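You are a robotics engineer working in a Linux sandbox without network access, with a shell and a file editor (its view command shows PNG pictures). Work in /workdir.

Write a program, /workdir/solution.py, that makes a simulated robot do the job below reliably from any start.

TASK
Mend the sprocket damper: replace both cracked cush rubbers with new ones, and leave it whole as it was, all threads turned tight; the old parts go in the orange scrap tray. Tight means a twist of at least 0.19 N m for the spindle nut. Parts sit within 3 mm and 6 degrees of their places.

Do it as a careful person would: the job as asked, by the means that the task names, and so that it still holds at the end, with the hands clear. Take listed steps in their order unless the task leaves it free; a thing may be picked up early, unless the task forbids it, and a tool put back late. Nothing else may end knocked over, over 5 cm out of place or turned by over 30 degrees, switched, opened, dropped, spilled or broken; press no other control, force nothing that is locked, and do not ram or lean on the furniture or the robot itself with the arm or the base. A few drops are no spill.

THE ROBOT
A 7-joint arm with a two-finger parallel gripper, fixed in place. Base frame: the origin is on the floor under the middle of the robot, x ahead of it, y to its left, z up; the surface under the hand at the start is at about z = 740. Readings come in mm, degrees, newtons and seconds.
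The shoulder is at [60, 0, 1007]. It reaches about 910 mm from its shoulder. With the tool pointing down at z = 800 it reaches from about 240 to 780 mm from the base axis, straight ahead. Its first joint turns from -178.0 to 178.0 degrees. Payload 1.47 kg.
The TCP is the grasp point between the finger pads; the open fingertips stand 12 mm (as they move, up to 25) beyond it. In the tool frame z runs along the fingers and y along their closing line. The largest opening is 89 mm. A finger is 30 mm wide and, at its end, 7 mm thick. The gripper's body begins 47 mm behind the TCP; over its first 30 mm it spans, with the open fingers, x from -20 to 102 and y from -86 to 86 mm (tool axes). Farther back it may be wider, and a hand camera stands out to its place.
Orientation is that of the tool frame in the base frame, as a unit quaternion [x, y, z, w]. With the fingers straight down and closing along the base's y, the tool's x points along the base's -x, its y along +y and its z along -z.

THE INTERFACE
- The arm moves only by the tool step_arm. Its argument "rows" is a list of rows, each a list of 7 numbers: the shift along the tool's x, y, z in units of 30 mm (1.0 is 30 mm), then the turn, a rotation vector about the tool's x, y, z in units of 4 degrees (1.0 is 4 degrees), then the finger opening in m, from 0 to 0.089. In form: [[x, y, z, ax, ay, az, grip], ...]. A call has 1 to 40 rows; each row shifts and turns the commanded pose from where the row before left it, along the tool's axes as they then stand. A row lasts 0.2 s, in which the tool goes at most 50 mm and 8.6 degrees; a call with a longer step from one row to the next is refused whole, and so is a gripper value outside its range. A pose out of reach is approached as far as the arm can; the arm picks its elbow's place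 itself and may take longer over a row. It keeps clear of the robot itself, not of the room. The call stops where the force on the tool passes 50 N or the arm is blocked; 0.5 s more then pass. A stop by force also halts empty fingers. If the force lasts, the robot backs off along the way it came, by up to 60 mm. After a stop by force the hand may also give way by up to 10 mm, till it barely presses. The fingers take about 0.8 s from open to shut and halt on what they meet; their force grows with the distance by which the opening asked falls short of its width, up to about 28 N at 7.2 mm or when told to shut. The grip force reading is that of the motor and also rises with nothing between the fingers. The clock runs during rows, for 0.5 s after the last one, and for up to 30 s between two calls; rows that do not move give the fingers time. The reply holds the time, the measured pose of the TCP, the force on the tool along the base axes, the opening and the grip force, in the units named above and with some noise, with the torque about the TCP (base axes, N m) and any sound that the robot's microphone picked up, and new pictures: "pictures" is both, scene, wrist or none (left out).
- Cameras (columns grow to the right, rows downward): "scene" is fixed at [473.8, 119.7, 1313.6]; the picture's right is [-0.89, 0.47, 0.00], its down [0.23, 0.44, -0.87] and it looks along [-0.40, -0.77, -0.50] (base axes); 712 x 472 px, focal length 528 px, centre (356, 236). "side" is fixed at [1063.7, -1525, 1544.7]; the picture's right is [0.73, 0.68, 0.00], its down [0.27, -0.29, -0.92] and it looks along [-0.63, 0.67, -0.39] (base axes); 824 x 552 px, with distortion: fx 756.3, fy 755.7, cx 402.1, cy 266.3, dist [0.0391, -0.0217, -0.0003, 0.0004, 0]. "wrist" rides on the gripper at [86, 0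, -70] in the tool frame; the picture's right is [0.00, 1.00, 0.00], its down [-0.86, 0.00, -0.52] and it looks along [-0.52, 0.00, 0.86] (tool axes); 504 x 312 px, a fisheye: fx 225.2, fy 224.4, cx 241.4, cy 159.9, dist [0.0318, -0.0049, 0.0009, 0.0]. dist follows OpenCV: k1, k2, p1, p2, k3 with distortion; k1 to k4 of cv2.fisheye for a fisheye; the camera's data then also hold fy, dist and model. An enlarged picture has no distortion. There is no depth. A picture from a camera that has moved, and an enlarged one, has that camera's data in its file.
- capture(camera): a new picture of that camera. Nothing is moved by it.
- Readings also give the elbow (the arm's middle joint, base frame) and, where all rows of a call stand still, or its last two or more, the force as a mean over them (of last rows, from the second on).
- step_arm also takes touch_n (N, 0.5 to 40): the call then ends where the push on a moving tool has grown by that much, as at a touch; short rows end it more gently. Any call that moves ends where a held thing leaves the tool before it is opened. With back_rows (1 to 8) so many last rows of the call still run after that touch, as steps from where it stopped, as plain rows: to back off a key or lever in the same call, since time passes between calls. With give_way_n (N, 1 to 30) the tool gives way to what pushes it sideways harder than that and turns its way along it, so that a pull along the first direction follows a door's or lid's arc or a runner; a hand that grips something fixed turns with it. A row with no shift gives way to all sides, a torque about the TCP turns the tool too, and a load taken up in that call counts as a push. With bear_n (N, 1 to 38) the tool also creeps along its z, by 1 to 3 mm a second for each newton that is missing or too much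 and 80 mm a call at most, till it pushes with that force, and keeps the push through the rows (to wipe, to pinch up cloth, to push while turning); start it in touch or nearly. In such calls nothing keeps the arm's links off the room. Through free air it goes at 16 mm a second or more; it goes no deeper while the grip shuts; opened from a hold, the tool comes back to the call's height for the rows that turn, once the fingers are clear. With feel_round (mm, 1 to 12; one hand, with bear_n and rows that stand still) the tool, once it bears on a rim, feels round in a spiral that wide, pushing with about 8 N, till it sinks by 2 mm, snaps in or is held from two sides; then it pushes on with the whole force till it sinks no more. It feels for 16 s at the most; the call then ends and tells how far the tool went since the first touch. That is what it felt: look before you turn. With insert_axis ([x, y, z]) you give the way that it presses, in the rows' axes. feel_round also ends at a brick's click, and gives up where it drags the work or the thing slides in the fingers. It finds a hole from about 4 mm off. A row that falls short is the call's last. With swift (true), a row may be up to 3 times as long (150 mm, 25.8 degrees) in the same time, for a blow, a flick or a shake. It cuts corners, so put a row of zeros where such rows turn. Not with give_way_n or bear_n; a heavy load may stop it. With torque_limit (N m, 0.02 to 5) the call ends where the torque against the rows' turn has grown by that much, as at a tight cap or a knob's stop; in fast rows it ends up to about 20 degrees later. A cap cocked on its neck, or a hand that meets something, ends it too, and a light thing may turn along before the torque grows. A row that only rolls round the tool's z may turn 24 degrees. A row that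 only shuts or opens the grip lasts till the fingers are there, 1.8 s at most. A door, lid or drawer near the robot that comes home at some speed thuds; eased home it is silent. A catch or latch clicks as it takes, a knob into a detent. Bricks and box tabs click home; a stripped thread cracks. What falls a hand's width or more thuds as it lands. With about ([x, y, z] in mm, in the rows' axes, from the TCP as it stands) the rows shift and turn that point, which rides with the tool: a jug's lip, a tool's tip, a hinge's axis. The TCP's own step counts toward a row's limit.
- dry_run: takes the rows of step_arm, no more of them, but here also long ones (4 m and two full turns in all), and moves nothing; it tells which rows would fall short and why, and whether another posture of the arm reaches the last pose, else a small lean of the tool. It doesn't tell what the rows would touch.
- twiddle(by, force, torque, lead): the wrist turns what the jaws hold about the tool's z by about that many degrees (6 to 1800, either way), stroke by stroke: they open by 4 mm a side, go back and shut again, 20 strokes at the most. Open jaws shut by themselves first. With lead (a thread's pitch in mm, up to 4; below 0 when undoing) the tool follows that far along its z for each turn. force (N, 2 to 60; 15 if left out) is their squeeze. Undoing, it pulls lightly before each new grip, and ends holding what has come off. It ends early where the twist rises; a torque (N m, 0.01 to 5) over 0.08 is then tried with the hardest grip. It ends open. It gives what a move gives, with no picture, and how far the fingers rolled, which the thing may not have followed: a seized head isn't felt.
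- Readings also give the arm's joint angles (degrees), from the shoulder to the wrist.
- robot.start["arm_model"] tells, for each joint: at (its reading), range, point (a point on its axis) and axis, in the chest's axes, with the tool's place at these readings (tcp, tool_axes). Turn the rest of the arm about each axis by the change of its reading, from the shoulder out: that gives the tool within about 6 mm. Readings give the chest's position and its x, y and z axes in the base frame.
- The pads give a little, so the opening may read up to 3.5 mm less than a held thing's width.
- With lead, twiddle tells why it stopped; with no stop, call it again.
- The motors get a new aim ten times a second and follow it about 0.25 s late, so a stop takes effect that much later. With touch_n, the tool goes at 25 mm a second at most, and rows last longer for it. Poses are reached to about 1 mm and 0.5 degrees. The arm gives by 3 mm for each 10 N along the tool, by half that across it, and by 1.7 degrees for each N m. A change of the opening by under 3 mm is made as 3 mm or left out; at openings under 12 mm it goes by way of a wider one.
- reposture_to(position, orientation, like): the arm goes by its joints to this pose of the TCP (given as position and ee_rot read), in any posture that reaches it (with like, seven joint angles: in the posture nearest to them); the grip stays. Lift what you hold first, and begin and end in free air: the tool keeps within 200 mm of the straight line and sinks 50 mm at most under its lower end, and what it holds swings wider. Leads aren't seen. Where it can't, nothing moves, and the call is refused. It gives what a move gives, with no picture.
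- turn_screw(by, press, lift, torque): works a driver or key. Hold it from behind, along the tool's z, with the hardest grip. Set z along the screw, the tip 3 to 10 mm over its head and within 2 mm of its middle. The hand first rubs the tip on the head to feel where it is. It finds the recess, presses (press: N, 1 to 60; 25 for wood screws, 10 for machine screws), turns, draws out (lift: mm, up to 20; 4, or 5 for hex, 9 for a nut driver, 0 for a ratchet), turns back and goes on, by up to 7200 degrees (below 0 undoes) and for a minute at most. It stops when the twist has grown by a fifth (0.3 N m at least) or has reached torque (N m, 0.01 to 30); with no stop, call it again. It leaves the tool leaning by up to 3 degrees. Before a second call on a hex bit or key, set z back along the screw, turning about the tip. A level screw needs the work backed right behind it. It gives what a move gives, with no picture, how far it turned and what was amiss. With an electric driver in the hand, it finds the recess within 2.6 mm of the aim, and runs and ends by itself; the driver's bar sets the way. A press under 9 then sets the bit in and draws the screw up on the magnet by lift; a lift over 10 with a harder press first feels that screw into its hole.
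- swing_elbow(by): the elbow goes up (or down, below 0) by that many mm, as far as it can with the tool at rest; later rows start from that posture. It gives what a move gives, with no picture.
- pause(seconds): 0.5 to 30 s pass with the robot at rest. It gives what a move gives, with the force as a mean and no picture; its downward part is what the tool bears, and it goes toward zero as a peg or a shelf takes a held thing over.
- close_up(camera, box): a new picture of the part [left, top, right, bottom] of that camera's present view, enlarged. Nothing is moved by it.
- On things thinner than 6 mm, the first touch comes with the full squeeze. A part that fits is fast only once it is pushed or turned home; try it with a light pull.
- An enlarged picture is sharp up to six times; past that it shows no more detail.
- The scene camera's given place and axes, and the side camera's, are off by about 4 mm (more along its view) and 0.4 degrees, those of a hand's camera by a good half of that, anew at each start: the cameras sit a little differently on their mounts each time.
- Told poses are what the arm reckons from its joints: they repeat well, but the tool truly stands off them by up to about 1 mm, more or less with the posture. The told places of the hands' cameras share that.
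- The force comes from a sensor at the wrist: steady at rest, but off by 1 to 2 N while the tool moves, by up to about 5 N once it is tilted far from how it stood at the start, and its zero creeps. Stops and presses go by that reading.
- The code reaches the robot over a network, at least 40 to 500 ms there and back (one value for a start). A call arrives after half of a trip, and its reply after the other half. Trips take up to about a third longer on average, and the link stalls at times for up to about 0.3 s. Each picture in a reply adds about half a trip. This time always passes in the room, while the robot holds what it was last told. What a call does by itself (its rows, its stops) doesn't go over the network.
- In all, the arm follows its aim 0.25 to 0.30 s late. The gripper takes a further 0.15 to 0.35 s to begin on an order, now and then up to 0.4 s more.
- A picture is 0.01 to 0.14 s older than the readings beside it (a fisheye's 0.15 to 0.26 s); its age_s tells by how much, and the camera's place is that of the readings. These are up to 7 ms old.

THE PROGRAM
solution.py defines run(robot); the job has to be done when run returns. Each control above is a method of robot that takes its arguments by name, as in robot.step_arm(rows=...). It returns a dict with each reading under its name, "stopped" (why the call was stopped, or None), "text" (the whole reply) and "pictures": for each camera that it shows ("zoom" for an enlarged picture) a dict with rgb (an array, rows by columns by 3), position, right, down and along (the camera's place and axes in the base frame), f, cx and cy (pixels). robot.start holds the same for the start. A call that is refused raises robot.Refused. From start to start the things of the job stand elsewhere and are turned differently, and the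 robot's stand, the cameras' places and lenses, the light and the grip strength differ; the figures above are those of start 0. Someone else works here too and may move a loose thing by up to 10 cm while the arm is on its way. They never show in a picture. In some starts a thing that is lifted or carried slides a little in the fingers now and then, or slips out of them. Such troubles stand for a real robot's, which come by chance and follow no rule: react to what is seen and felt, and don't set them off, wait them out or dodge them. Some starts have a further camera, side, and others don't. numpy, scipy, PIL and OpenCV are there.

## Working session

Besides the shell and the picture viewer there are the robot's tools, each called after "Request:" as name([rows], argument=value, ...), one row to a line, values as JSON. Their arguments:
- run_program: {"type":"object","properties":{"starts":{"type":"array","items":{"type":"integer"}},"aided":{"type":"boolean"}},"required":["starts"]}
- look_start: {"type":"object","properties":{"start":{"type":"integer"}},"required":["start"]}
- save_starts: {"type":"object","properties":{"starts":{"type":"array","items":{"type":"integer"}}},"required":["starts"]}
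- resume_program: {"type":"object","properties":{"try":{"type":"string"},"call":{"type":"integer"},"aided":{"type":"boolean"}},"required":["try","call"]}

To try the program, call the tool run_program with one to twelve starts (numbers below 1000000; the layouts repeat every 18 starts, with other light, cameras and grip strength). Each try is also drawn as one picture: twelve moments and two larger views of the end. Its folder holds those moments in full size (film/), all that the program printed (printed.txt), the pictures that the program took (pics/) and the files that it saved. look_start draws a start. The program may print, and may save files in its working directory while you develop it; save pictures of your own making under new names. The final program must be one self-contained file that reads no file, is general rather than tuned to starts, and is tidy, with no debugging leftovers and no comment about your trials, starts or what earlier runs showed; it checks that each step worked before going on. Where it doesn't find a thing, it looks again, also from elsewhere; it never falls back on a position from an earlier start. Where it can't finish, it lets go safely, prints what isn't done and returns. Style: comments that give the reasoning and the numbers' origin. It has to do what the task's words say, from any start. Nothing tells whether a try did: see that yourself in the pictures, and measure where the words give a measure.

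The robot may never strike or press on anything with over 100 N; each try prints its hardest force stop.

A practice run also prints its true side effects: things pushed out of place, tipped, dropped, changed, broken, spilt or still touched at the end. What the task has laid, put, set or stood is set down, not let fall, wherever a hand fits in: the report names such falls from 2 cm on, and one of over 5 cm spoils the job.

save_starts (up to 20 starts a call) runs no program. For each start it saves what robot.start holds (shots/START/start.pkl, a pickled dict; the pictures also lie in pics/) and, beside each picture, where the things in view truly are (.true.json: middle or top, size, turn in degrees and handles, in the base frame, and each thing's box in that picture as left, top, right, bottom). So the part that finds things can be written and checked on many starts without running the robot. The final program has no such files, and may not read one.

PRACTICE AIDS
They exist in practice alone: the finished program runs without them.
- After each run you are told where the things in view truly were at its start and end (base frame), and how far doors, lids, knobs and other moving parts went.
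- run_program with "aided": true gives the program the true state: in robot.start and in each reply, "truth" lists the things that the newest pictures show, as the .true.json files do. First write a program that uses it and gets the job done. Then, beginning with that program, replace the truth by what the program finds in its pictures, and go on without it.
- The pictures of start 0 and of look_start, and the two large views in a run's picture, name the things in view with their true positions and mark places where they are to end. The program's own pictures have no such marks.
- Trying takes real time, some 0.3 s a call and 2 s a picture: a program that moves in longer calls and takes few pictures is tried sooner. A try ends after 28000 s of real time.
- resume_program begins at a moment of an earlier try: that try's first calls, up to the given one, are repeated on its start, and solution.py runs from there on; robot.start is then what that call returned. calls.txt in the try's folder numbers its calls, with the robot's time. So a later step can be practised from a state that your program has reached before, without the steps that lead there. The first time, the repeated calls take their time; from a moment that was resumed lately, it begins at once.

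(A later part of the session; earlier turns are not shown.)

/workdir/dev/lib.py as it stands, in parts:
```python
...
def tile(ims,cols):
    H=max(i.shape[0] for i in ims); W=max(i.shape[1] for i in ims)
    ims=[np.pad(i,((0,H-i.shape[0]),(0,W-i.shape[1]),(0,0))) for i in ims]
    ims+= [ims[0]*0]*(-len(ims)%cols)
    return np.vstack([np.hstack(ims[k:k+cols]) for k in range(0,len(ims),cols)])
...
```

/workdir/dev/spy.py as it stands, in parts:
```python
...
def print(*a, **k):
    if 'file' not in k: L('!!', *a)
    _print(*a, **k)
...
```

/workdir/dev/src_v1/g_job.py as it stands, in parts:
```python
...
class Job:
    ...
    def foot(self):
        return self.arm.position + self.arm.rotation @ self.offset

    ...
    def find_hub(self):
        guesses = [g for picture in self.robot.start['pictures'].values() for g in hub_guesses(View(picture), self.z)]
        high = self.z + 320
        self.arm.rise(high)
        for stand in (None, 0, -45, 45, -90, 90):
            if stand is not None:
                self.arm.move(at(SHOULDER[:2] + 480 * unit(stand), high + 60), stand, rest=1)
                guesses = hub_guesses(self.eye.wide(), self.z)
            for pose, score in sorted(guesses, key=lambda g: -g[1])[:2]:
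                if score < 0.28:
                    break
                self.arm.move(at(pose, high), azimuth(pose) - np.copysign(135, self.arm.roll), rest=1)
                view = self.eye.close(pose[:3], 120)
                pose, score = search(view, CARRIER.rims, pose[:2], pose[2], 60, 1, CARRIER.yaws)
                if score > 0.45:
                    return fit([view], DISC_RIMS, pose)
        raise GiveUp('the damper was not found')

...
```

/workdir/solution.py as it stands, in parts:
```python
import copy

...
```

```bash
cd /workdir; for s in 7 8 9 10 11 12 13 14 16 17; do echo -n "$s: "; grep -h SURVEY runs/020_start$s/log.txt | cut -c10-17 | tr '\n' ' '; grep -h FELT runs/020_start$s/log.txt | sed 's/  FELT//; s/new //' | tr '\n' ' '; echo; done; sed -n 3,8p runs/020_start15/log.txt | cut -c1-170; sed -n 331,346p runs/020_start15/log.txt | cut -c1-150; grep -A14 -m1 'press_home new' runs/020_start11/log.txt | cut -c1-150; grep -h SIGHT runs/0{19,20}*/log.txt | grep 'half 20' | grep -v none | awk '{for(i=1;i<=NF;i++) if($i=="score") print $(i+1), $2}' | sort -n | head -8; python -c "
import pickle; s=pickle.load(open('shots/0/start.pkl','rb')); print([j['range'] for j in s['arm_model']['joints']] if 'joints' in s['arm_model'] else s['arm_model'])"
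```

```text
7: z 740.4   rubber [4.3 0.1]  rubber [0.1 0.2]  carrier [0.2 0.2]  spacer [0.1 0.2]  washer [0.2 0.3] 
8: z 740.2   rubber [3.9 0. ]  rubber [-0.2 -0.1]  carrier [-0.1  0.1]  spacer [-0.1  0.1]  washer [0. 0.] 
9: z 739.9   rubber [3.4 0.4]  rubber [0.5 0.2]  carrier [0.3 0.4]  spacer [0.1 0.2]  washer [0.2 0.1] 
10: z 740.1   rubber [3.9 0.1]  rubber [0.2 0. ]  carrier [0.2 0.2]  spacer [ 0.2 -0.1]  washer [0.2 0. ] 
11: z 740.3   rubber [4.2 1. ]  rubber [0.4 0.1]  carrier [0.2 0.1]  spacer [0.1 0. ]  washer [ 0.  -0.2] 
12: z 740.7   rubber [0.3 0.3]  rubber [4.9 0.5]  carrier [0.5 0.5]  spacer [0.6 0.6]  washer [0.4 0.6] 
13: z 740.0   rubber [0.2 0.3]  rubber [0.1 0.4]  carrier [0.3 0.4]  spacer [0.3 0.3]  washer [0.2 0.7] 
14: z 740.3   rubber [0.3 0.3]  rubber [0.3 0.3]  carrier [0.1 0.1]  spacer [0.  0.3]  washer [0.2 0.3] 
16: z 739.3   rubber [3.4 0.1]  rubber [0.6 0.2]  carrier [0.4 0.4]  spacer [0.  0.3]  washer [0.1 0.4] 
17: z 741.2   rubber [0. 0.]  rubber [-0.2 -0.4]  carrier [-0.5 -0.5]  spacer [-0.6 -0.5]  washer [-0.1  0. ] 
      #3 t6 step 6  [627.0, 117.9, 956.4] F [0.2, 0.2, 0.0] gap 0.0 23.2 q7 -110.7 ez 1213  
      #4 t7 step 4 {'touch_n': 3} [627.2, 117.8, 937.9] F [0.1, 0.1, 0.2] gap 0.0 22.7 q7 -109.9 ez 1209  
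      #5 t9 step 11 {'touch_n': 2} [627.5, 118.0, 929.9] F [-0.2, 0.2, 0.2] gap 0.0 22.9 q7 -109.5 ez 1205 row 8: TOUCH now lies on the row's line, as far along as the 
      #6 t10 step 3  [626.8, 118.2, 980.1] F [0.0, 0.0, 0.2] gap 0.0 22.7 q7 -111.1 ez 1215  
      #7 t12 step 3  [627.1, 118.3, 1009.2] F [0.1, 0.1, -0.2] gap 84.0 0.0 q7 -112.3 ez 1219  
      #11 t15 step 14  [626.9, 117.5, 1008.9] F [0.2, 0.0, -0.3] gap 88.8 0.1 q7 -28.7 ez 1242  
> press_home new rubber #289 t661
      #290 t663 step 1  [606.8, 149.3, 866.0] F [-0.3, -0.2, -0.1] gap 0.0 22.9 q7 -145.6 ez 1251  
      #291 t664 step 2 {'touch_n': 3} [605.2, 150.0, 861.1] F [-0.4, -0.6, -0.1] gap 0.0 22.6 q7 -145.6 ez 1250 row 2: TOUCH now lies on the row's lin
      #292 t665 step 7 {'touch_n': 2} [605.3, 149.9, 861.1] F [-0.5, -0.3, 0.4] gap 0.0 23.0 q7 -145.6 ez 1250 row 3: TOUCH now lies on the row's line
      #293 t666 step 3  [605.6, 150.2, 860.9] F [-4.8, -1.5, 9.5] gap 0.0 22.3 q7 -145.5 ez 1250  
      #294 t668 step 3  [604.7, 150.8, 859.4] F [-5.9, -0.5, 15.2] gap 0.0 22.4 q7 -145.5 ez 1250  
      #295 t669 step 3  [604.7, 151.1, 856.2] F [-5.4, 0.0, 18.4] gap 0.0 22.6 q7 -145.5 ez 1250  
      #296 t670 step 3  [604.8, 150.9, 855.2] F [-7.9, -1.5, 25.8] gap 0.0 22.5 q7 -145.5 ez 1249  
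      #297 t671 step 3  [604.6, 151.0, 854.1] F [-6.7, -2.0, 32.4] gap 0.0 22.0 q7 -145.6 ez 1250  
      #298 t672 step 2  [604.5, 150.9, 853.7] F [-4.3, -0.3, 33.6] gap 0.0 22.2 q7 -145.7 ez 1251  
      #299 t673 step 1  [604.2, 150.8, 853.4] F [-4.4, -1.1, 36.6] gap 0.0 21.8 q7 -145.7 ez 1251  
      #300 t675 step 7  [605.8, 149.0, 864.4] F [-0.1, -0.2, -0.3] gap 0.0 22.5 q7 -145.0 ez 1251  
      #301 t676 step 2 {'touch_n': 3} [603.5, 150.9, 859.1] F [0.1, -0.5, -0.3] gap 0.0 22.3 q7 -144.8 ez 1251  
      #302 t678 step 5 {'touch_n': 2} [603.4, 150.8, 857.0] F [-0.5, -0.4, 0.6] gap 0.0 22.9 q7 -144.8 ez 1250 row 5: TOUCH now lies on the row's line
      #303 t679 step 6  [603.8, 151.4, 966.6] F [-0.1, -0.3, -0.2] gap 0.0 23.2 q7 -143.0 ez 1268  
!! new rubber: the new rubber is not home
> press_home new rubber #158 t479
      #159 t480 step 1  [605.4, 151.4, 870.9] F [-0.1, -1.0, 0.4] gap 0.0 22.7 q7 34.7 ez 1255  
      #160 t482 step 3 {'touch_n': 3} [603.7, 151.5, 860.6] F [-0.1, -0.9, 0.5] gap 0.0 22.5 q7 34.4 ez 1252 row 3: TOUCH now lies on the row's line, 
      #161 t484 step 6 {'touch_n': 2} [603.6, 151.3, 860.6] F [-0.6, -1.2, 0.9] gap 0.0 23.0 q7 34.4 ez 1252 row 3: TOUCH now lies on the row's line, 
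      #162 t485 step 3  [604.1, 151.5, 860.3] F [-5.0, -2.4, 10.3] gap 0.0 21.8 q7 34.0 ez 1250  
      #163 t486 step 3  [604.4, 151.3, 860.1] F [-6.0, -2.3, 17.4] gap 0.0 22.0 q7 33.9 ez 1250  
      #164 t488 step 3  [604.0, 151.3, 856.0] F [-3.0, -1.7, 18.2] gap 0.0 21.9 q7 34.1 ez 1250  
      #165 t489 step 3  [604.0, 151.3, 854.6] F [-6.7, -2.7, 26.0] gap 0.0 22.3 q7 34.1 ez 1251  
      #166 t491 step 3  [603.9, 151.4, 853.7] F [-6.0, -2.1, 32.7] gap 0.0 22.1 q7 33.9 ez 1251  
      #167 t492 step 1  [603.8, 151.3, 853.2] F [-4.2, -0.9, 34.1] gap 0.0 22.5 q7 33.8 ez 1251  
      #168 t493 step 1  [603.5, 151.2, 853.1] F [-2.8, -1.2, 34.9] gap 0.0 21.8 q7 33.8 ez 1252  
      #169 t494 step 1  [603.5, 151.2, 853.0] F [-1.4, -0.7, 35.1] gap 0.0 22.3 q7 33.8 ez 1252  
      #170 t496 step 7  [604.0, 151.4, 864.7] F [0.0, -1.0, 0.3] gap 0.0 22.3 q7 33.6 ez 1251  
      #171 t498 step 2 {'touch_n': 3} [603.8, 151.4, 860.1] F [0.0, -1.2, 0.4] gap 0.0 22.6 q7 34.0 ez 1251  
      #172 t500 step 5 {'touch_n': 2} [603.8, 151.3, 857.4] F [-1.5, -1.2, 0.7] gap 0.0 22.2 q7 34.0 ez 1249 row 5: TOUCH now lies on the row's line, 
0.65 spacer
0.67 spacer
0.67 spacer
0.68 spacer
0.68 spacer
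0.70 nut
0.70 spacer
0.72 spacer
{'at': [-84.5, -23.83, 0.05, 118.21, -0.01, 85.74, 95.52], 'range': [[-175.0, 175.0], [-116.0, 118.0], [-175.0, 175.0], [-3.0, 181.0], [-175.0, 175.0], [-95.0, 178.0], [-175.0, 175.0]], 'point': [[60.0, 0.0, 0.0], [60.0, 0.0, 0.0], [48.6, 117.9, 268.0], [53.3, 70.1, 289.2], [86.9, -275.7, 340.4], [86.9, -275.7, 340.4], [94.2, -351.2, 243.2]], 'axis': [[0.0, 0.0, 1.0], [0.9954, 0.0959, 0.0], [-0.0388, 0.4022, 0.9147], [0.9953, 0.0967, -0.0004], [0.0964, -0.9924, -0.0762], [0.9953, 0.0968, -0.0005], [-0.0007, 0.002, -1.0]], 'slides': [False, False, False, False, False, False, False], 'tcp': [94.1, -350.9, 93.4], 'tool_axes': [[-1.0, -0.0005, 0.0007], [-0.0005, 1.0, 0.002], [-0.0007, 0.002, -1.0]]}
```

```bash
cd /workdir; for f in runs/019_start[1-5] runs/020_start{7,8,9,10,11,13,14,16,17}; do grep -h "twid.*'by': 720" $f/log.txt | tail -1 | sed 's/.*0.35} //' | cut -c1-250; done; grep -h -B6 -A3 "twid.*'by': 720" runs/020_start8/log.txt | cut -c1-330;  grep -h  "twid.*'by': -720" runs/020_start8/log.txt | cut -c1-330
```

```text
[479.8, -434.7, 913.9] F [-0.4, -0.7, -0.3] gap 36.4 0.0 q7 46.8 ez 1237 the twist at the wrist rose to the torque asked for fingers rolled: 673.0 | strokes: 6
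[463.8, 294.0, 912.9] F [0.3, -0.2, 0.1] gap 36.4 0.1 q7 48.2 ez 1287 the twist at the wrist rose to the torque asked for fingers rolled: 675.0 | strokes: 7
[490.8, -328.8, 913.9] F [0.7, -0.4, 0.1] gap 36.5 0.1 q7 72.9 ez 1268 the twist at the wrist rose to the torque asked for fingers rolled: 668.0 | strokes: 6
[152.1, -604.4, 913.2] F [-0.2, 0.0, -0.1] gap 36.4 0.0 q7 10.5 ez 1235 the twist at the wrist rose to the torque asked for fingers rolled: 700.0 | strokes: 7
[479.5, -435.7, 912.5] F [0.6, 0.3, 0.5] gap 37.4 0.2 q7 36.8 ez 1233 the twist at the wrist rose to the torque asked for fingers rolled: 677.0 | strokes: 6
[435.3, 480.0, 914.4] F [-0.1, -0.2, 0.4] gap 36.3 0.1 q7 34.1 ez 1235 the twist at the wrist rose to the torque asked for fingers rolled: 673.0 | strokes: 7
[434.9, 480.1, 911.4] F [-0.5, -0.2, 0.2] gap 37.2 0.1 q7 46.5 ez 1234 the twist at the wrist rose to the torque asked for fingers rolled: 680.0 | strokes: 7
[70.2, 584.4, 912.4] F [0.2, -0.9, -0.3] gap 36.4 0.0 q7 56.9 ez 1245 the twist at the wrist rose to the torque asked for fingers rolled: 674.0 | strokes: 7
[584.6, 230.9, 913.5] F [0.2, 0.0, -0.3] gap 36.4 0.1 q7 105.7 ez 1258 the twist at the wrist rose to the torque asked for fingers rolled: 669.0 | strokes: 6
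[630.1, 115.1, 915.3] F [0.1, -1.1, 0.7] gap 36.4 0.1 q7 64.0 ez 1253 the twist at the wrist rose to the torque asked for fingers rolled: 673.0 | strokes: 6
[484.7, 329.3, 913.6] F [0.1, 0.1, 0.2] gap 37.1 0.1 q7 39.9 ez 1276 the twist at the wrist rose to the torque asked for fingers rolled: 680.0 | strokes: 7
[222.7, -604.7, 914.4] F [0.2, -0.2, -0.7] gap 36.4 0.1 q7 35.4 ez 1213 the twist at the wrist rose to the torque asked for fingers rolled: 676.0 | strokes: 6
[490.9, -399.6, 914.4] F [-0.2, -0.3, -1.0] gap 36.3 0.1 q7 101.2 ez 1243 the twist at the wrist rose to the torque asked for fingers rolled: 672.0 | strokes: 6
[329.2, 561.4, 916.6] F [-0.1, 0.1, 1.2] gap 36.4 0.1 q7 103.7 ez 1227 the twist at the wrist rose to the torque asked for fingers rolled: 670.0 | strokes: 6
  INHAND nut d [ 1.5  0.6 -0.1] tilt 0 dyaw -0 
      #296 t723 step 4 {'touch_n': 3} [435.8, 480.1, 936.9] F [-0.7, -0.1, 0.1] gap 24.1 26.1 q7 -127.1 ez 1229  
      #297 t724 step 2  [435.8, 480.3, 937.2] F [-0.7, -0.2, 0.0] gap 24.1 25.7 q7 -127.1 ez 1229  
      #298 t725 step 2  [435.8, 480.3, 937.2] F [-0.6, -0.2, -0.1] gap 24.1 26.2 q7 -127.1 ez 1229  
      #299 t726 step 2  [436.4, 480.9, 937.0] F [-0.4, -0.4, 0.1] gap 24.1 25.3 q7 -126.8 ez 1228  
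      #300 t745 step 10 {'bear_n': 8, 'feel_round': 3} [436.3, 479.8, 922.1] F [4.6, 8.2, 1.9] gap 24.1 25.6 q7 -125.4 ez 1230  the tool went since the first touch: [-0.3, -0.2, -1.1]
      #301 t787 twid 0 {'by': 720, 'lead': 1.5, 'torque': 0.35} [435.0, 479.8, 918.1] F [-0.4, -0.2, 0.3] gap 36.4 0.0 q7 46.6 ez 1236  fingers rolled: 720.0 | strokes: 5
      #302 t839 twid 0 {'by': 720, 'lead': 1.5, 'torque': 0.35} [435.1, 480.0, 915.5] F [-0.4, -0.1, 0.3] gap 36.4 0.1 q7 47.6 ez 1234  fingers rolled: 720.0 | strokes: 6
      #303 t900 twid 0 {'by': 720, 'lead': 1.5, 'torque': 0.35} [434.9, 480.1, 911.4] F [-0.5, -0.2, 0.2] gap 37.2 0.1 q7 46.5 ez 1234 the twist at the wrist rose to the torque asked for fingers rolled: 680.0 | strokes: 7
      #304 t902 step 1  [434.9, 480.1, 911.4] F [-0.5, -0.2, 0.3] gap 40.3 0.0 q7 46.5 ez 1234  
      #305 t903 step 3  [435.1, 479.7, 955.8] F [-0.4, 0.1, 0.0] gap 40.3 0.1 q7 46.0 ez 1240  
      #30 t92 twid 0 {'by': -720, 'lead': -1.5, 'torque': 0.6} [435.9, 478.8, 917.0] F [-0.6, 0.0, 0.3] gap 37.2 0.1 q7 -61.7 ez 1234  fingers rolled: -720.0 | strokes: 5
      #31 t156 twid 0 {'by': -720, 'lead': -1.5, 'torque': 0.6} [435.7, 479.4, 920.5] F [-0.5, 0.0, 0.0] gap 36.4 0.0 q7 -60.6 ez 1229  fingers rolled: -720.0 | strokes: 6
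      #32 t222 twid 0 {'by': -720, 'lead': -1.5, 'torque': 0.6} [436.0, 479.6, 924.5] F [-0.4, 0.1, 0.1] gap 37.2 0.0 q7 -61.2 ez 1228  fingers rolled: -720.0 | strokes: 6
      #33 t231 twid 0 {'by': -720, 'lead': -1.5, 'torque': 0.6} [436.1, 479.6, 930.1] F [-0.4, 0.0, -0.2] gap 24.1 26.0 q7 -164.1 ez 1213 it has come off its thread and is still held fingers rolled: -110.0 | strokes: 2
```

```bash
cd /workdir; cat > src/a_head.py <<'E'
"""Mend the sprocket damper.

The nut, the washer, the spacer and the sprocket carrier come off the spindle and are parked on free
bench. The two cracked cush rubbers go into the scrap tray, the new ones are pressed into their cups,
and the stack goes back in reverse order, the nut being turned until the wrist feels the twist.

Parts are found by laying models of their edges over pictures from the hand's camera. Every grip is
checked by the finger gap, every placing by eye, and every fit by feeling the part's height. A part
that slips or is moved is searched for, in whatever attitude it has come to rest, and taken up again.

Units are mm, degrees and newtons, in the base frame. A pose is (x, y, z, yaw), z being the underside.
"""
import copy

import cv2
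import numpy as np
from scipy import ndimage
from scipy.spatial.transform import Rotation

UP = np.array([0.0, 0.0, 1.0])
LEVEL = np.zeros(3)


class Trouble(Exception):
    """A step went wrong, but can be tried again."""


class GiveUp(Exception):
    """The job cannot be finished."""


# ------------------------------------------------------------------------------------------------
# Geometry

def wrap(angle, period=360.0):
    return (angle + period / 2) % period - period / 2


def unit(angle):
    a = np.radians(angle)
    return np.stack([np.cos(a), np.sin(a)], -1)


def turned(xy, angle):
    c, s = unit(angle)
    return np.asarray(xy, float) @ np.array([[c, s], [-s, c]])


def spun(vector):
    return Rotation.from_rotvec(vector, degrees=True).as_matrix()


def norm(v):
    return np.linalg.norm(v, axis=-1)


def at(xy, z):
    """The points xy, put at the height z."""
    xy = np.asarray(xy, float)[..., :2]
    return np.concatenate([xy, np.broadcast_to(np.asarray(z, float)[..., None], xy.shape[:-1] + (1,))], -1)


def grid(centre, half, step):
    n = int(round(half / step))
    ticks = np.arange(-n, n + 1) * step
    return np.stack(np.meshgrid(centre[0] + ticks, centre[1] + ticks), -1)


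def yaw_and_lean(rotation):
    """Split a rotation into a turn about the vertical and, after it, a lean (a level rotation vector)."""
    _, _, z, w = Rotation.from_matrix(rotation).as_quat()
    yaw = wrap(2 * np.degrees(np.arctan2(z, w)))
    return yaw, Rotation.from_matrix(rotation @ spun(-yaw * UP)).as_rotvec(degrees=True)


def off_oblong(xy, pose, length, width):
    """Distance from the outline of an oblong, below zero inside it."""
    q = abs(turned(xy - pose[:2], -pose[3])) - [length / 2, width / 2]
    return norm(np.maximum(q, 0)) + np.minimum(q.max(-1), 0)
E
cat > src/b_vision.py <<'E'


# ------------------------------------------------------------------------------------------------
# Finding edge models in pictures. The steel parts mirror their surroundings, so their colour says
# little; the direction of their edges holds in any light.

class View:
    """A picture with its camera. mount corrects the told camera: three shifts, then three turns."""

    def __init__(self, picture, mount=(0, 0, 0, 0, 0, 0)):
        self.picture = picture
        self.rgb = np.asarray(picture['rgb'], np.float32)
        axes = np.array([picture[k] for k in ('right', 'down', 'along')], float).T
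        self.origin = np.asarray(picture['position'], float) + axes @ mount[:3]
        self.axes = axes @ spun(mount[3:])

    def project(self, points):
        """Pixels of points, by OpenCV's fisheye or pinhole model."""
        p = self.picture
        x, y, z = np.moveaxis((points - self.origin) @ self.axes, -1, 0)
        k = p.get('dist')
        if p.get('model') == 'fisheye':
            r = np.hypot(x, y) + 1e-9
            t = np.arctan2(r, z)
            s = t * np.polyval([*k[3::-1], 1], t * t) / r
            u, v = x * s, y * s
        else:
            # The limits keep points far outside the picture from folding back into it.
            z = np.maximum(z, 1e-3)
            u, v = np.clip(x / z, -2, 2), np.clip(y / z, -2, 2)
            if k is not None:
                r2 = np.minimum(u * u + v * v, 1)
                s = 1 + r2 * (k[0] + r2 * (k[1] + r2 * k[4]))
                u, v = (u * s + 2 * k[2] * u * v + k[3] * (r2 + 2 * u * u),
                        v * s + 2 * k[3] * u * v + k[2] * (r2 + 2 * v * v))
        return np.stack([p['f'] * u + p['cx'], p.get('fy', p['f']) * v + p['cy']], -1)

    def sample(self, points):
        """The colours at points, and which of the points lie within the picture."""
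        uv = self.project(points).astype(np.float32)
        h, w = self.rgb.shape[:2]
        seen = (uv[..., 0] > 1) & (uv[..., 0] < w - 2) & (uv[..., 1] > 1) & (uv[..., 1] < h - 2)
        flat = uv.reshape(uv.shape[0], -1, 2)
        rgb = cv2.remap(self.rgb, flat, None, cv2.INTER_CUBIC, borderMode=cv2.BORDER_REPLICATE)
        return np.clip(rgb, 0, 255).reshape(uv.shape[:-1] + (3,)), seen

    def masked(self, test):
        """The same view, bright where the colour passes the test and black elsewhere."""
        view = copy.copy(self)
        view.rgb = np.repeat(test(self.rgb)[..., None] * np.float32(200), 3, -1)
        return view

    def rays(self, points):
        return (points - self.origin) @ self.axes

    def drop(self, rays, z):
        """Where rays, given in the camera's axes, meet the height z."""
        rays = rays @ self.axes.T
        return self.origin[:2] + rays[..., :2] * ((z - self.origin[2]) / rays[..., 2])[..., None]


# The model of an upright thing is a table of points on its level edges: x, y, z, the outward normal
# (x, y), and the side: +1 shows only where the normal faces the camera, -1 where it faces away, 0 always.

def circle(radius, z, centre=(0, 0), count=36, side=0):
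    normals = unit(np.arange(count) * 360 / count)
    return np.column_stack([at(centre + radius * normals, z), normals, np.full(count, side)])


def polygon(sides, across, z, count):
    """count points a side, kept off the corners, where the edge has no clear direction."""
    along = np.tile((np.arange(count) + 0.5) / count - 0.5, sides) * 0.85 * across * np.tan(np.pi / sides)
    normals = unit(np.repeat(np.arange(sides), count) * 360 / sides)
    xy = normals * across / 2 + turned(normals, 90) * along[:, None]
    return np.column_stack([at(xy, z), normals, np.zeros(len(xy))])


def oblong(length, width, z, side):
    sides = zip(unit(90.0 * np.arange(4)), [length, width] * 2, [width, length] * 2)
    return np.array([[*(n * across / 2 + turned(n, 90) * t * along), z, *n, side]
                     for n, across, along in sides for t in np.linspace(-0.4, 0.4, 12)])


def placed(model, pose):
    return at(turned(model[:, :2], pose[3]), model[:, 2]) + pose[:3], turned(model[:, 3:5], pose[3])


def shown(model, pose, view):
    points, normals = placed(model, pose)
    return model[:, 5] * np.sum((view.origin - points)[:, :2] * normals, 1) >= 0


def edge_field(view, xy, z, step):
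    """The edges on a level plane, as complex numbers of twice their direction, so that dark on light
    equals light on dark. Their size saturates at a contrast of 3 %, well over a camera's grain."""
    rgb, seen = view.sample(at(xy, z))
    image = cv2.GaussianBlur(np.log(rgb + 25), (0, 0), 0.8)
    gy, gx = np.gradient(image, axis=(0, 1))
    field = ((gx + 1j * gy) ** 2).sum(-1) / ((gx * gx + gy * gy).sum(-1) + 0.03 ** 2)
    return ndimage.gaussian_filter(field * seen, 0.5).astype(np.complex64)


def match(view, templates, centre, half, step):
    """Score templates (points, normals) at every shift of grid(centre, half, step).
    1 means a clear edge in the right direction at every point; clutter averages 0."""
    n = int(round(half / step))
    every = np.vstack([points for points, _ in templates])
    pad = int(abs(every[:, :2] - centre[:2]).max() / step) + 2
    xy = grid(centre, (n + pad) * step, step)
    fields = {z: edge_field(view, xy, z, step) for z in set(every[:, 2])}
    scores = []
    for points, normals in templates:
        cells = np.round((points[:, :2] - centre[:2]) / step).astype(int) + pad
        turns = ((normals @ [1, -1j]) ** 2).astype(np.complex64)
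        total = np.zeros((2 * n + 1, 2 * n + 1), np.complex64)
        for (i, j), turn, z in zip(cells.tolist(), turns, points[:, 2]):
            total += fields[z][j:j + 2 * n + 1, i:i + 2 * n + 1] * turn
        scores.append(total.real / len(points))
    return np.array(scores)


def peaks(score, apart, count):
    found = np.argwhere(score == ndimage.maximum_filter(score, int(apart)))
    return [tuple(cell) for cell in found[np.argsort(-score[tuple(found.T)])[:count]]]


def sightings(view, model, centre, z, half, step, yaws=(0,), count=5):
    """The best few (pose, score) of a model that stands at the height z, within half of centre."""
    poses = [np.array([*centre[:2], z, yaw]) for yaw in yaws]
    scores = match(view, [placed(model[shown(model, pose, view)], pose) for pose in poses], centre, half, step)
    xy, score, best = grid(centre, half, step), scores.max(0), scores.argmax(0)
    return [(np.array([*xy[cell], z, yaws[best[cell]]]), score[cell]) for cell in peaks(score, 20 / step, count)]


def search(view, model, centre, z, half, step, yaws=(0,)):
    return sightings(view, model, centre, z, half, step, yaws, 1)[0]


def edge_shifts(view, points, across, along, reach):
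    """How far across from each point the picture's edge lies, and a weight for its contrast."""
    offsets = np.linspace(-reach - 0.3, reach + 0.3, 2 * int(reach * 10) + 7)
    rgb, seen = view.sample(points[:, None, None] + across[:, None, None] * offsets[:, None, None]
                            + along[:, None, None] * np.linspace(-0.6, 0.6, 5)[:, None])
    profile = rgb.mean(2)
    slope = norm(ndimage.gaussian_filter1d(profile, 2, axis=1, order=1, mode='nearest'))
    # Prefer the nearer of two edges, climb to its crest, and lay a parabola through that.
    rows, last = np.arange(len(points)), len(offsets) - 2
    k = np.argmax(slope * np.exp(-0.5 * (offsets / reach) ** 2), 1).clip(1, last)
    for _ in range(3):
        k = (k + (slope[rows, k + 1] > slope[rows, k]) - (slope[rows, k - 1] > slope[rows, k])).clip(1, last)
    a, b, c = slope[rows, k - 1], slope[rows, k], slope[rows, k + 1]
    crest = (0.5 * (a - c) / np.minimum(a - 2 * b + c, -1e-6)).clip(-1, 1)
    contrast = (b / (profile.mean((1, 2)) + 25) / 0.03).clip(0, 1)
    return offsets[k] + (offsets[1] - offsets[0]) * crest, contrast * seen.all((1, 2)) * (b >= np.maximum(a, c))


def edges(view, model, pose, reach):
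    points, normals = placed(model, pose)
    shift, weight = edge_shifts(view, points, at(normals, 0), at(turned(normals, 90), 0), reach)
    return shift, weight * shown(model, pose, view)


def robust_step(slopes, misses, weights, stiffness, pull=0.0, scale=1.0):
    """Least squares that ever more ignore what doesn't fit (shadows, highlights, neighbours).
    stiffness draws each unknown toward pull, which settles those that the edges leave open."""
    step = np.zeros(slopes.shape[1])
    for share in (1.0, 0.5, 0.3, 0.2, 0.2):
        w = weights / (1 + ((misses - slopes @ step) / (share * scale)) ** 2)
        step = np.linalg.solve(slopes.T @ (slopes * w[:, None]) + np.diag(stiffness),
                               slopes.T @ (w * misses) + stiffness * pull)
    return step


def pose_slopes(model, pose):
    """How far each edge point moves along its normal with the pose's x, y and yaw."""
    points, normals = placed(model, pose)
    lever = np.radians(turned(points[:, :2] - pose[:2], 90))
    return np.column_stack([normals, np.sum(lever * normals, 1)])


def refined(view, model, pose, reaches=(1.5, 0.8)):
    pose = np.array(pose, float)
    for reach in reaches:
        misses, weights = edges(view, model, pose, reach)
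        pose[[0, 1, 3]] += robust_step(pose_slopes(model, pose), misses, weights, np.array([0.05, 0.05, 0.002]))
    return pose


class Solid:
    """The edges of a part about its middle, for finding it in any attitude from several views.
    Each point has a tangent and the normals of the two faces that meet there."""

    def __init__(self, *groups):
        self.points, self.tangents, self.left, self.right, self.rounded = map(np.concatenate, zip(*groups))

    @staticmethod
    def rim(model, end=1, outer=False, rounded=False):
        """An edge of the upper (end=1) or the lower face; an outer one also shows from the side."""
        face = np.tile(end * UP, (len(model), 1))
        return (model[:, :3] * [1, 1, end], at(turned(model[:, 3:5], 90), 0), face,
                at(model[:, 3:5], 0) if outer else face, np.full(len(model), rounded))

    @staticmethod
    def wall(across, height, sides=24):
        """The upright edges of a prism; with many sides it stands for a round wall."""
        angles = np.repeat((np.arange(sides) + 0.5) * 360 / sides, 3)
        points = at(unit(angles) * across / 2 / np.cos(np.pi / sides), np.tile([-1, 0, 1], sides) * height / 3)
        return (points, np.tile(UP, (len(angles), 1)), at(unit(angles - 180 / sides), 0),
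                at(unit(angles + 180 / sides), 0), np.full(len(angles), sides > 6))

    def depth(self, rotation):
        """How far the lowest point lies below the middle."""
        return -(self.points @ rotation[2]).min()

    def contour(self, view, middle, rotation, shading=False):
        """The visible points, their tangents, and the direction across them in the picture. A rounded
        edge is sharp only where it is the outline, but elsewhere its shading runs the same way."""
        points, tangents = middle + self.points @ rotation.T, self.tangents @ rotation.T
        rays = (points - view.origin) / norm(points - view.origin)[:, None]
        left, right = (np.sum(faces @ rotation.T * rays, 1) < 0 for faces in (self.left, self.right))
        across = np.cross(tangents, rays)
        seen = np.where(self.rounded & (not shading), left != right, left | right) & (norm(across) > 0.35)
        return points[seen], tangents[seen], across[seen] / norm(across[seen])[:, None]

    def template(self, view, middle, rotation, z):
        """The contour as the camera throws it on the height z; points that crowd together count once."""
        points, tangents, _ = self.contour(view, middle, rotation, shading=True)
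        here, ahead = view.drop(view.rays(points), z), view.drop(view.rays(points + 0.1 * tangents), z)
        keep = ~np.tril(norm(here[:, None] - here) < 1.5, -1).any(1)
        return at(here[keep], z), turned((ahead - here) / norm(ahead - here)[:, None], 90)[keep]

    def scores(self, views, middles, rotations, half, step):
        """match() over several views. The worst counts half, as something may stand in its way."""
        z = np.mean(middles, 0)[2]
        each = np.array([match(view, [self.template(view, m, r, z) for m, r in zip(middles, rotations)],
                               middles[0], half, step) for view in views])
        return (each.sum(0) - 0.5 * each.min(0)) / (len(views) - 0.5)

    def sightings(self, views, rotations, centre, floor, half):
        """The best two (score, middle, rotation) of the part lying on a floor, within half of centre."""
        middles = [at(centre, floor + self.depth(rotation)) for rotation in rotations]
        scores = self.scores(views, middles, rotations, half, 1.2)
        xy, score, best = grid(centre, half, 1.2), scores.max(0), scores.argmax(0)
        return [(score[cell], at(xy[cell], middles[best[cell]][2]), rotations[best[cell]])
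                for cell in peaks(score, 15, 2)]

    def refined(self, views, middle, rotation):
        """Fit place and attitude to the edges of all views: (score, middle, rotation)."""
        for reach in (2, 1.5, 1, 1):
            slopes, misses, weights = [], [], []
            for view in views:
                points, tangents, across = self.contour(view, middle, rotation)
                shift, weight = edge_shifts(view, points, across, tangents, reach)
                slopes.append(np.column_stack([across, np.radians(np.cross(points - middle, across))]))
                misses.append(shift)
                weights.append(weight)
            step = robust_step(np.vstack(slopes), np.concatenate(misses), np.concatenate(weights),
                               np.array([0.05] * 3 + [0.02] * 3), scale=reach)
            middle, rotation = middle + step[:3], spun(step[3:]) @ rotation
        return self.scores(views, [middle], [rotation], 0, 0.5).item(), middle, rotation
E
cat > src/c_models.py <<'E'


# ------------------------------------------------------------------------------------------------
# The damper and its parts. Outlines are measured in enlarged pictures, heights by touch, and widths
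# between the fingers. Heights count from the bench, those within a model from the part's underside.

PLATE_SIDE, PLATE_TOP = 170, 9
HUB_RADIUS, HUB_TOP = 74, 66
SPINDLE_RADIUS, SPINDLE_TOP = 8, 166.6
CUP_RING, CUP_TOP = 44, 77
FIFTHS = 72.0 * np.arange(5)
DISC_TOP, BOSS_RADIUS = 31, 25
TRAY_SIZE, TRAY_TOP, TRAY_FLOOR = (128, 108), 30, 4
PITCH = 1.5

PLATE_RIMS = polygon(4, PLATE_SIDE, 4, count=16)
TIP_RIM = circle(4.3, 0, count=24)
# The tray is orange all over, so its outline is the far rim and the near foot.
TRAY_OUTLINE = np.vstack([oblong(130, 110, TRAY_TOP, -1), oblong(*TRAY_SIZE, 1, 1)])
# Five holes and the boss. The five bolt heads stand over the pins, and so over the cups.
DISC_RIMS = np.vstack([circle(8.3, 30, 48.8 * unit(a + 36), 14) for a in FIFTHS]
                      + [circle(23.9, 52), circle(18.8, 52)])
BOLT_RIMS = np.vstack([circle(6.9, 34, CUP_RING * unit(a), 8) for a in FIFTHS])


def ring(outer, bore, wall, rounded=False):
    return Solid(wall, *[Solid.rim(bore, end) for end in (1, -1)],
                 *[Solid.rim(outer, end, True, rounded) for end in (1, -1)])


def attitudes(tilts, yaws=(0,)):
    """Rotations about 15 degrees apart at each tilt; at 90 degrees the part lies on a flat."""
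    return [spun(at(unit(way), 0) * tilt) @ spun((yaw if tilt < 90 else way + 30) * UP)
            for tilt in tilts for yaw in (yaws if tilt < 90 else yaws[:1])
            for way in np.arange(0, 360 if tilt < 90 else 180, 15 / max(np.sin(np.radians(tilt)), 1 / 24))]


@dataclass(eq=False)
class Kind:
    rims: np.ndarray    # its edges when it stands upright
    solid: Solid        # its edges in any attitude
    attitudes: list     # the attitudes to search after a fall
    radius: float
    height: float
    width: float        # the finger gap on it
    opening: float      # the gap with which the fingers go round it
    tips: float         # the fingertips' height over its underside, as low as its seat leaves room
    seat: float         # the height of its underside when it is fitted
    mouth: float        # that height where it first meets the spindle or the cup
    entered: float      # below that height it has gone on
    push: float         # the force with which it is felt into place
    period: float = 0   # the turn after which it looks the same, if it isn't round
    flats: float = 0    # the turn from one pair of gripping faces to the next

    @property
    def yaws(self):
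        return np.arange(0, self.period or 1, 4.0)


TILTS = (0, 22, 45, 68, 90)
# The spindle's end is plain, so the nut slides 12 mm down it before its thread begins.
NUT = Kind(np.vstack([polygon(6, 23.9, 15, count=6), circle(7.8, 15, count=24)]),
           ring(polygon(6, 23.9, 7.5, count=4), circle(7.8, 7.5, count=16), Solid.wall(23.9, 15, 6)),
           attitudes(TILTS, (0, 20, 40)), radius=14, height=15, width=24, opening=40, tips=2.5,
           seat=146, mouth=SPINDLE_TOP, entered=160, push=8, period=60, flats=60)
THREAD_START = 155
WASHER = Kind(np.vstack([circle(17.75, 4), circle(8.3, 4, count=24)]),
              ring(circle(17.75, 2), circle(8.3, 2, count=18), Solid.wall(35.5, 4)),
              attitudes(TILTS[:-1]), radius=18, height=4, width=35, opening=50, tips=0.3,
              seat=142, mouth=SPINDLE_TOP, entered=150, push=6)
SPACER = Kind(np.vstack([circle(12.6, 16), circle(8.3, 16, count=30)]),
              ring(circle(12.6, 8, count=28), circle(8.3, 8, count=18), Solid.wall(25.2, 16)),
              attitudes(TILTS), radius=13, height=16, width=25.5, opening=40, tips=3,
              seat=126, mouth=SPINDLE_TOP, entered=135, push=6)
# The carrier is held by its boss, which grips like a ten-sided prism; its bore begins 22 mm over its pins' ends.
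CARRIER = Kind(np.vstack([DISC_RIMS, BOLT_RIMS]),
               Solid(Solid.rim(np.vstack([DISC_RIMS, BOLT_RIMS]) - [0, 0, 26, 0, 0, 0]),
                     Solid.rim(circle(CUP_RING, 26, count=5), end=-1)),
               attitudes((0, 13, 26), np.arange(0, 72, 6)), radius=74, height=52, width=48.5, opening=70, tips=36,
               seat=74, mouth=SPINDLE_TOP - 22, entered=83, push=10, period=72, flats=36)
# A rubber gives by 3.5 mm in the grip, and is held above its cup's rim.
RUBBER = Kind(np.vstack([circle(15, 23.3), circle(7, 26, count=18), circle(15, 0, side=1)]),
              ring(circle(14.5, 11.5, count=32), circle(7, 13, count=16), Solid.wall(30, 21), rounded=True),
              attitudes(TILTS), radius=15, height=26, width=26.5, opening=42, tips=14,
              seat=HUB_TOP, mouth=CUP_TOP, entered=73, push=15)


class Part:
    """place is one of: hub (on the spindle or in a cup), home (fitted there and checked), bench (parked),
    tray, hand, lost, loose (found upright on the bench) and astray (found anywhere or anyhow else)."""

    def __init__(self, name, kind, pose, place, worn=False):
        self.name, self.kind, self.place, self.worn = name, kind, place, worn
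        self.pose, self.lean = np.array(pose, float), LEVEL
        self.seat = self.pose.copy() if place == 'hub' else None

    @property
    def middle(self):
        return self.pose[:3] + self.kind.height / 2 * UP

    @property
    def rotation(self):
        return spun(self.lean) @ spun(self.pose[3] * UP)

    def seen_at(self, pose, lean=LEVEL):
        """A picture gives the yaw only up to the part's symmetry, so take the one nearest to the last."""
        yaw = self.pose[3] + wrap(pose[3] - self.pose[3], self.kind.period) if self.kind.period else 0
        self.pose, self.lean = np.array([*pose[:3], yaw]), lean


def tint(rgb):
    """Red against green and yellow against blue, apart from brightness."""
    r, g, b = np.moveaxis(rgb + 6, -1, 0)
    return np.stack([r - g, (r + g) / 2 - b], -1) / (r + g + b)[..., None] * 3


def yellow(rgb):
    t = tint(rgb)
    return (t[..., 1] > 0.55) & (t[..., 0] > 0) & (t[..., 0] < 0.55 * t[..., 1])


def orange(rgb):
    t = tint(rgb)
    return (t[..., 0] > 0.6) & (t[..., 1] > 0.5)


def ring_colours(view, pose, radii, height):
    xy = pose[:2] + np.multiply.outer(np.asarray(radii, float), unit(np.arange(0, 360, 4)))
    return view.sample(at(xy, pose[2] + height))[0].reshape(-1, 3)


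def damper_guesses(view, bench):
    """(pose, score) of the sprocket at each place within reach where a yellow plate seems to ring a hub."""
    xy = grid((0, 0), 850, 5)
    rgb, seen = view.sample(at(xy, bench))
    r = norm(grid((0, 0), 160, 5))
    plate = ((r > 70) & (r < 105)) - 0.5 * ((r > 125) & (r < 160))
    score = cv2.filter2D((yellow(rgb) & seen).astype(np.float32), -1, plate.astype(np.float32))
    score *= (norm(xy) < 780) & (norm(xy) > 250)
    return [search(view, CARRIER.rims, xy[cell], bench + CARRIER.seat, 60, 1.5, CARRIER.yaws)
            for cell in peaks(score, 17, 4) if score[cell] > 20]


def tray_in(view, centre, bench, half):
    """(pose, score) of the orange patch of the tray's size; the outline tells it from an orange rag."""
    xy = grid(centre, half, 3)
    rgb, seen = view.sample(at(xy, bench + 25))
    mask = (orange(rgb) & seen).astype(np.float32)
    share = cv2.blur(mask, (35, 35)) - cv2.blur(mask, (71, 71))
    if share.max() < 0.25:
        return None, 0
    guess = xy[np.unravel_index(share.argmax(), share.shape)]
    view = view.masked(orange)
    pose, score = search(view, TRAY_OUTLINE, guess, bench, 36, 2, np.arange(0, 180, 3.0))
    return refined(view, TRAY_OUTLINE, pose, (3, 2)), score
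E
sed -i 's/^import copy$/import copy\nfrom dataclasses import dataclass/' src/a_head.py
cat > src/d_arm.py <<'E'


# ------------------------------------------------------------------------------------------------
# The arm. The tool's attitude is a heading (where its x axis, the camera's side, points) and a lean.

SHOULDER = np.array([60.0, 0.0, 1007.0])
# From the arm's model: the wrist lies 250 mm behind the TCP. Its distance from the shoulder and the
# last joint's roll are kept somewhat inside their limits.
WRIST_LENGTH = 250
FOLD, STRETCH = 200, 705
ROLL_LIMIT = 165
GIVE = 0.7  # mm by which the TCP stays behind its aim for each newton that it pushes down
DOWNWARD = np.diag([1.0, -1.0, -1.0])


def finger_reach(gap):
    """How far the fingertips stand beyond the TCP; they swing forward as they shut (measured by touch)."""
    return np.interp(gap, [0, 12, 24, 30, 36, 45, 56, 70, 89],
                     [24.1, 24.9, 24.9, 24.8, 24.5, 23.3, 21.8, 18.6, 12.2])


def hand_points(gap):
    """Points on the outside of the hand in tool axes: fingers, their links, body and camera."""
    g, tips = gap / 2, finger_reach(gap)
    side = [(x, g + out, z) for x in (-15, 0, 15) for out, z in ((0, tips), (7, tips), (14, 12), (21, -12))]
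    side += [(0, g + 35, -27), (0, g + 47, -42)]
    side += [(x, y, -47) for x in (-25, 0, 25) for y in (0, 17, 35, 52)]
    side += [(x, 13, -62) for x in (72, 89, 106)] + [(50, 0, -95), (-58, 20, -78)]
    return np.vstack([side, np.array(side) * [1, -1, 1]])


def attitude(heading, lean=LEVEL):
    return spun(lean) @ spun(heading * UP) @ DOWNWARD


def heading_and_lean(rotation):
    return yaw_and_lean(rotation @ DOWNWARD)


def azimuth(position):
    x, y = position[:2] - SHOULDER[:2]
    return np.degrees(np.arctan2(y, x))


def stretch(position, lean):
    return norm(position + WRIST_LENGTH * spun(lean) @ UP - SHOULDER)


def reaching_lean(position, lean=LEVEL):
    """The lean, with as much outward lean added as it takes to reach a far place."""
    outward = at(unit(azimuth(position) - 90), 0)
    for extra in range(36):
        if stretch(position, lean + extra * outward) <= STRETCH:
            return lean + extra * outward
    raise Trouble('the place is out of reach')


class Arm:
    """Moves to poses in the base frame. Rows count from the commanded pose, which is tracked as the aim."""

    def __init__(self, robot):
        self.robot = robot
        self.opening = min(robot.start['finger_gap'], 89)
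        self.holding = False
        self.read(robot.start)
        self.take_over_pose()

    def read(self, reply):
        self.position = np.array(reply['position'], float)
        self.rotation = Rotation.from_quat(reply['ee_rot']).as_matrix()
        self.heading, _ = heading_and_lean(self.rotation)
        self.force = np.array(reply['ft_force'], float)
        self.gap = reply['finger_gap']
        self.roll = reply['joint angles'][6]
        self.stopped = reply['stopped'] or ''

    def take_over_pose(self, share=1.0):
        """Bring the tracked aim to the measured pose; a small share follows drift but not noise."""
        if share == 1.0:
            self.aim, self.aim_rotation = self.position, self.rotation
        else:
            self.aim = self.aim + share * (self.position - self.aim)
            miss = Rotation.from_matrix(self.rotation @ self.aim_rotation.T).as_rotvec(degrees=True)
            self.aim_rotation = spun(share * miss) @ self.aim_rotation

    def roll_at(self, position, heading):
        """The last joint's angle there: it makes up for the first joint's turn, and turns the tool."""
        return wrap(self.roll + wrap(azimuth(position) - azimuth(self.position)) - (heading - self.heading))

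    def turn_to(self, position, heading):
        """The turn to that heading, the way round that doesn't cross the last joint's stop."""
        return self.roll + wrap(azimuth(position) - azimuth(self.position)) - self.roll_at(position, heading)

    def reaches(self, position, heading, lean):
        """A sideways lean takes up some of the last joint's range, at most about its own size."""
        sideways = abs(lean[:2] @ unit(azimuth(position)))
        return (abs(self.roll_at(position, heading)) <= ROLL_LIMIT - sideways
                and FOLD <= stretch(position, lean) <= STRETCH + 2)

    def send(self, rows, **options):
        rows = [[*map(float, row), self.opening / 1000] for row in rows]
        self.read(self.robot.step_arm(rows=rows, **options))
        if self.holding and (self.gap < 10 or 'left the tool' in self.stopped):
            self.holding = False
            self.take_over_pose()
            raise Trouble('it slipped out of the fingers')

    def rows_to(self, position, heading, lean, step):
        """A straight line in rows of at most step mm and 8 degrees."""
        first_heading, first_lean = heading_and_lean(self.aim_rotation)
        turn = wrap(heading - first_heading)
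        turn += 360 * np.round((self.turn_to(position, heading) - turn) / 360)
        count = int(max(norm(position - self.aim) / step, (abs(turn) + norm(lean - first_lean)) / 8)) + 1
        rows, before = [], self.aim_rotation
        for k in range(1, count + 1):
            after = attitude(first_heading + turn * k / count, first_lean + (lean - first_lean) * k / count)
            rows.append([*(before.T @ (position - self.aim) / count / 30),
                         *(Rotation.from_matrix(before.T @ after).as_rotvec(degrees=True) / 4)])
            before = after
        return rows

    def move(self, position, heading=None, lean=LEVEL, step=30, touch=None, rest=0):
        """Go there, then rest for so many rows. With touch (N), stop at a contact and return True."""
        position = np.array(position, float)
        if heading is None:
            heading = heading_and_lean(self.aim_rotation)[0]
        lean = reaching_lean(position, lean)
        rows = self.rows_to(position, heading, lean, step) + [np.zeros(6)] * rest
        for k in range(0, len(rows), 40):
            self.send(rows[k:k + 40], **({'touch_n': touch} if touch else {}))
            if self.stopped:
                break
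        if touch and 'as much as was asked' in self.stopped:
            way = (position - self.aim) / norm(position - self.aim)
            self.aim = self.aim + way * ((self.position - self.aim) @ way)
            return True
        self.aim, self.aim_rotation = position, attitude(heading, lean)
        # A row that falls short ends the call without a stop, so the arrival has to be checked.
        miss = norm(self.position - position)
        if self.stopped or miss > 12 or abs(wrap(self.heading - heading)) > 4:
            self.take_over_pose()
            raise Trouble(self.stopped or 'the arm fell short of its aim')
        if not touch:
            self.take_over_pose(1.0 if miss > 1.5 else 0.4)
        return False

    def settle(self, position, heading, lean, step=10):
        """Move, and correct until the place is reached to better than the arm's usual millimetre."""
        for _ in range(3):
            self.move(position, heading, lean, step, rest=1)
            if norm((self.position - position)[:2]) < 0.6 and abs(self.position[2] - position[2]) < 1:
                break

    def rise(self, z, step=20):
        if self.position[2] < z - 1:
            self.move(at(self.aim, z), lean=heading_and_lean(self.aim_rotation)[1], step=step)

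    def jaws(self, opening):
        self.opening = opening
        self.holding = self.holding and opening == 0
        self.send([np.zeros(6)])

    def feel_height(self, xy, expected, margin):
        """The height at which the fingertips meet something; -inf if they don't, to margin below expected."""
        reach = finger_reach(self.opening)
        self.move(at(xy, expected + reach + margin), step=5, touch=3)
        if not self.move(at(xy, expected + reach - margin), step=1.5, touch=2):
            return -np.inf
        return self.position[2] - reach

    def feel_in(self, push, spiral):
        """Bear down and feel round until the held part sinks in."""
        self.send([np.zeros(6)] * 10, bear_n=push, feel_round=spiral)
        self.take_over_pose()
        self.aim = self.aim - GIVE * max(self.force[2], 0) * UP

    def press(self, force):
        """From a touch, push down with that force and come back. The steps are a little less than the
        missing force calls for, and yield sideways, so that the push is straight and never overshoots."""
        start = self.aim
        for _ in range(10):
            missing = force - self.force[2]
            if missing < 2:
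                break
            target = self.aim + [*(0.25 * self.force[:2]), -min(6, 0.8 * GIVE * missing)]
            self.send(self.rows_to(target, *heading_and_lean(self.aim_rotation), 3))
            self.aim = target
            if self.stopped:
                self.take_over_pose()
                break
        self.move(start + 4 * UP, step=6)

    def twiddle(self, turn, torque, calls):
        """Turn a nut (on, if turn is over 0) by up to calls times turn, until something stops it."""
        for _ in range(calls):
            self.read(self.robot.twiddle(by=turn, lead=PITCH if turn > 0 else -PITCH, torque=torque))
            self.take_over_pose()
            self.holding = 'still held' in self.stopped
            self.opening = 0 if self.holding else self.gap
            if self.stopped:
                break
E
cat > src/e_eye.py <<'E'


# ------------------------------------------------------------------------------------------------
# The hand's camera

class Eye:
    def __init__(self, robot, arm):
        self.robot, self.arm = robot, arm
        self.lens = robot.start['pictures']['wrist']
        self.mount = np.zeros(6)
        first = View(self.lens)
        self.place = arm.rotation.T @ (first.origin - arm.position)
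        self.axes = arm.rotation.T @ first.axes

    def wide(self):
        return View(self.robot.capture(camera='wrist')['pictures']['wrist'], self.mount)

    def close(self, point, radius):
        """An enlarged picture of a level disc. A box under 80 px would show no more detail."""
        right, down, along = (self.arm.rotation @ self.axes).T
        origin = self.arm.position + self.arm.rotation @ self.place
        view = View({**self.lens, 'position': origin, 'right': right, 'down': down, 'along': along}, self.mount)
        uv = view.project(point + at(radius * unit(np.arange(0, 360, 30)), 0))
        half = np.clip(np.ptp(uv, axis=0).max() / 2, 40, 130)
        middle = np.clip((uv.min(0) + uv.max(0)) / 2, half, np.array(view.rgb.shape[1::-1]) - half)
        box = [float(v) for v in (*(middle - half), *(middle + half))]
        return View(self.robot.close_up(camera='wrist', box=box)['pictures']['zoom'], self.mount)

    def calibrate(self, targets):
        """Find how the camera truly sits, with the poses of targets (model, rough pose, pictures).

        It is off by some millimetres, more than the parts' play on the spindle. That error turns with
        the hand while the targets stand still, so pictures from several headings, of targets at
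        different heights, separate the two."""
        poses = np.array([pose for _, pose, _ in targets], float)
        # The mount's shifts are a few mm and its turns a few tenths of a degree; the poses are free.
        stiffness = np.concatenate([[0.05] * 3, [3.0] * 3, np.full(3 * len(targets), 1e-3)])
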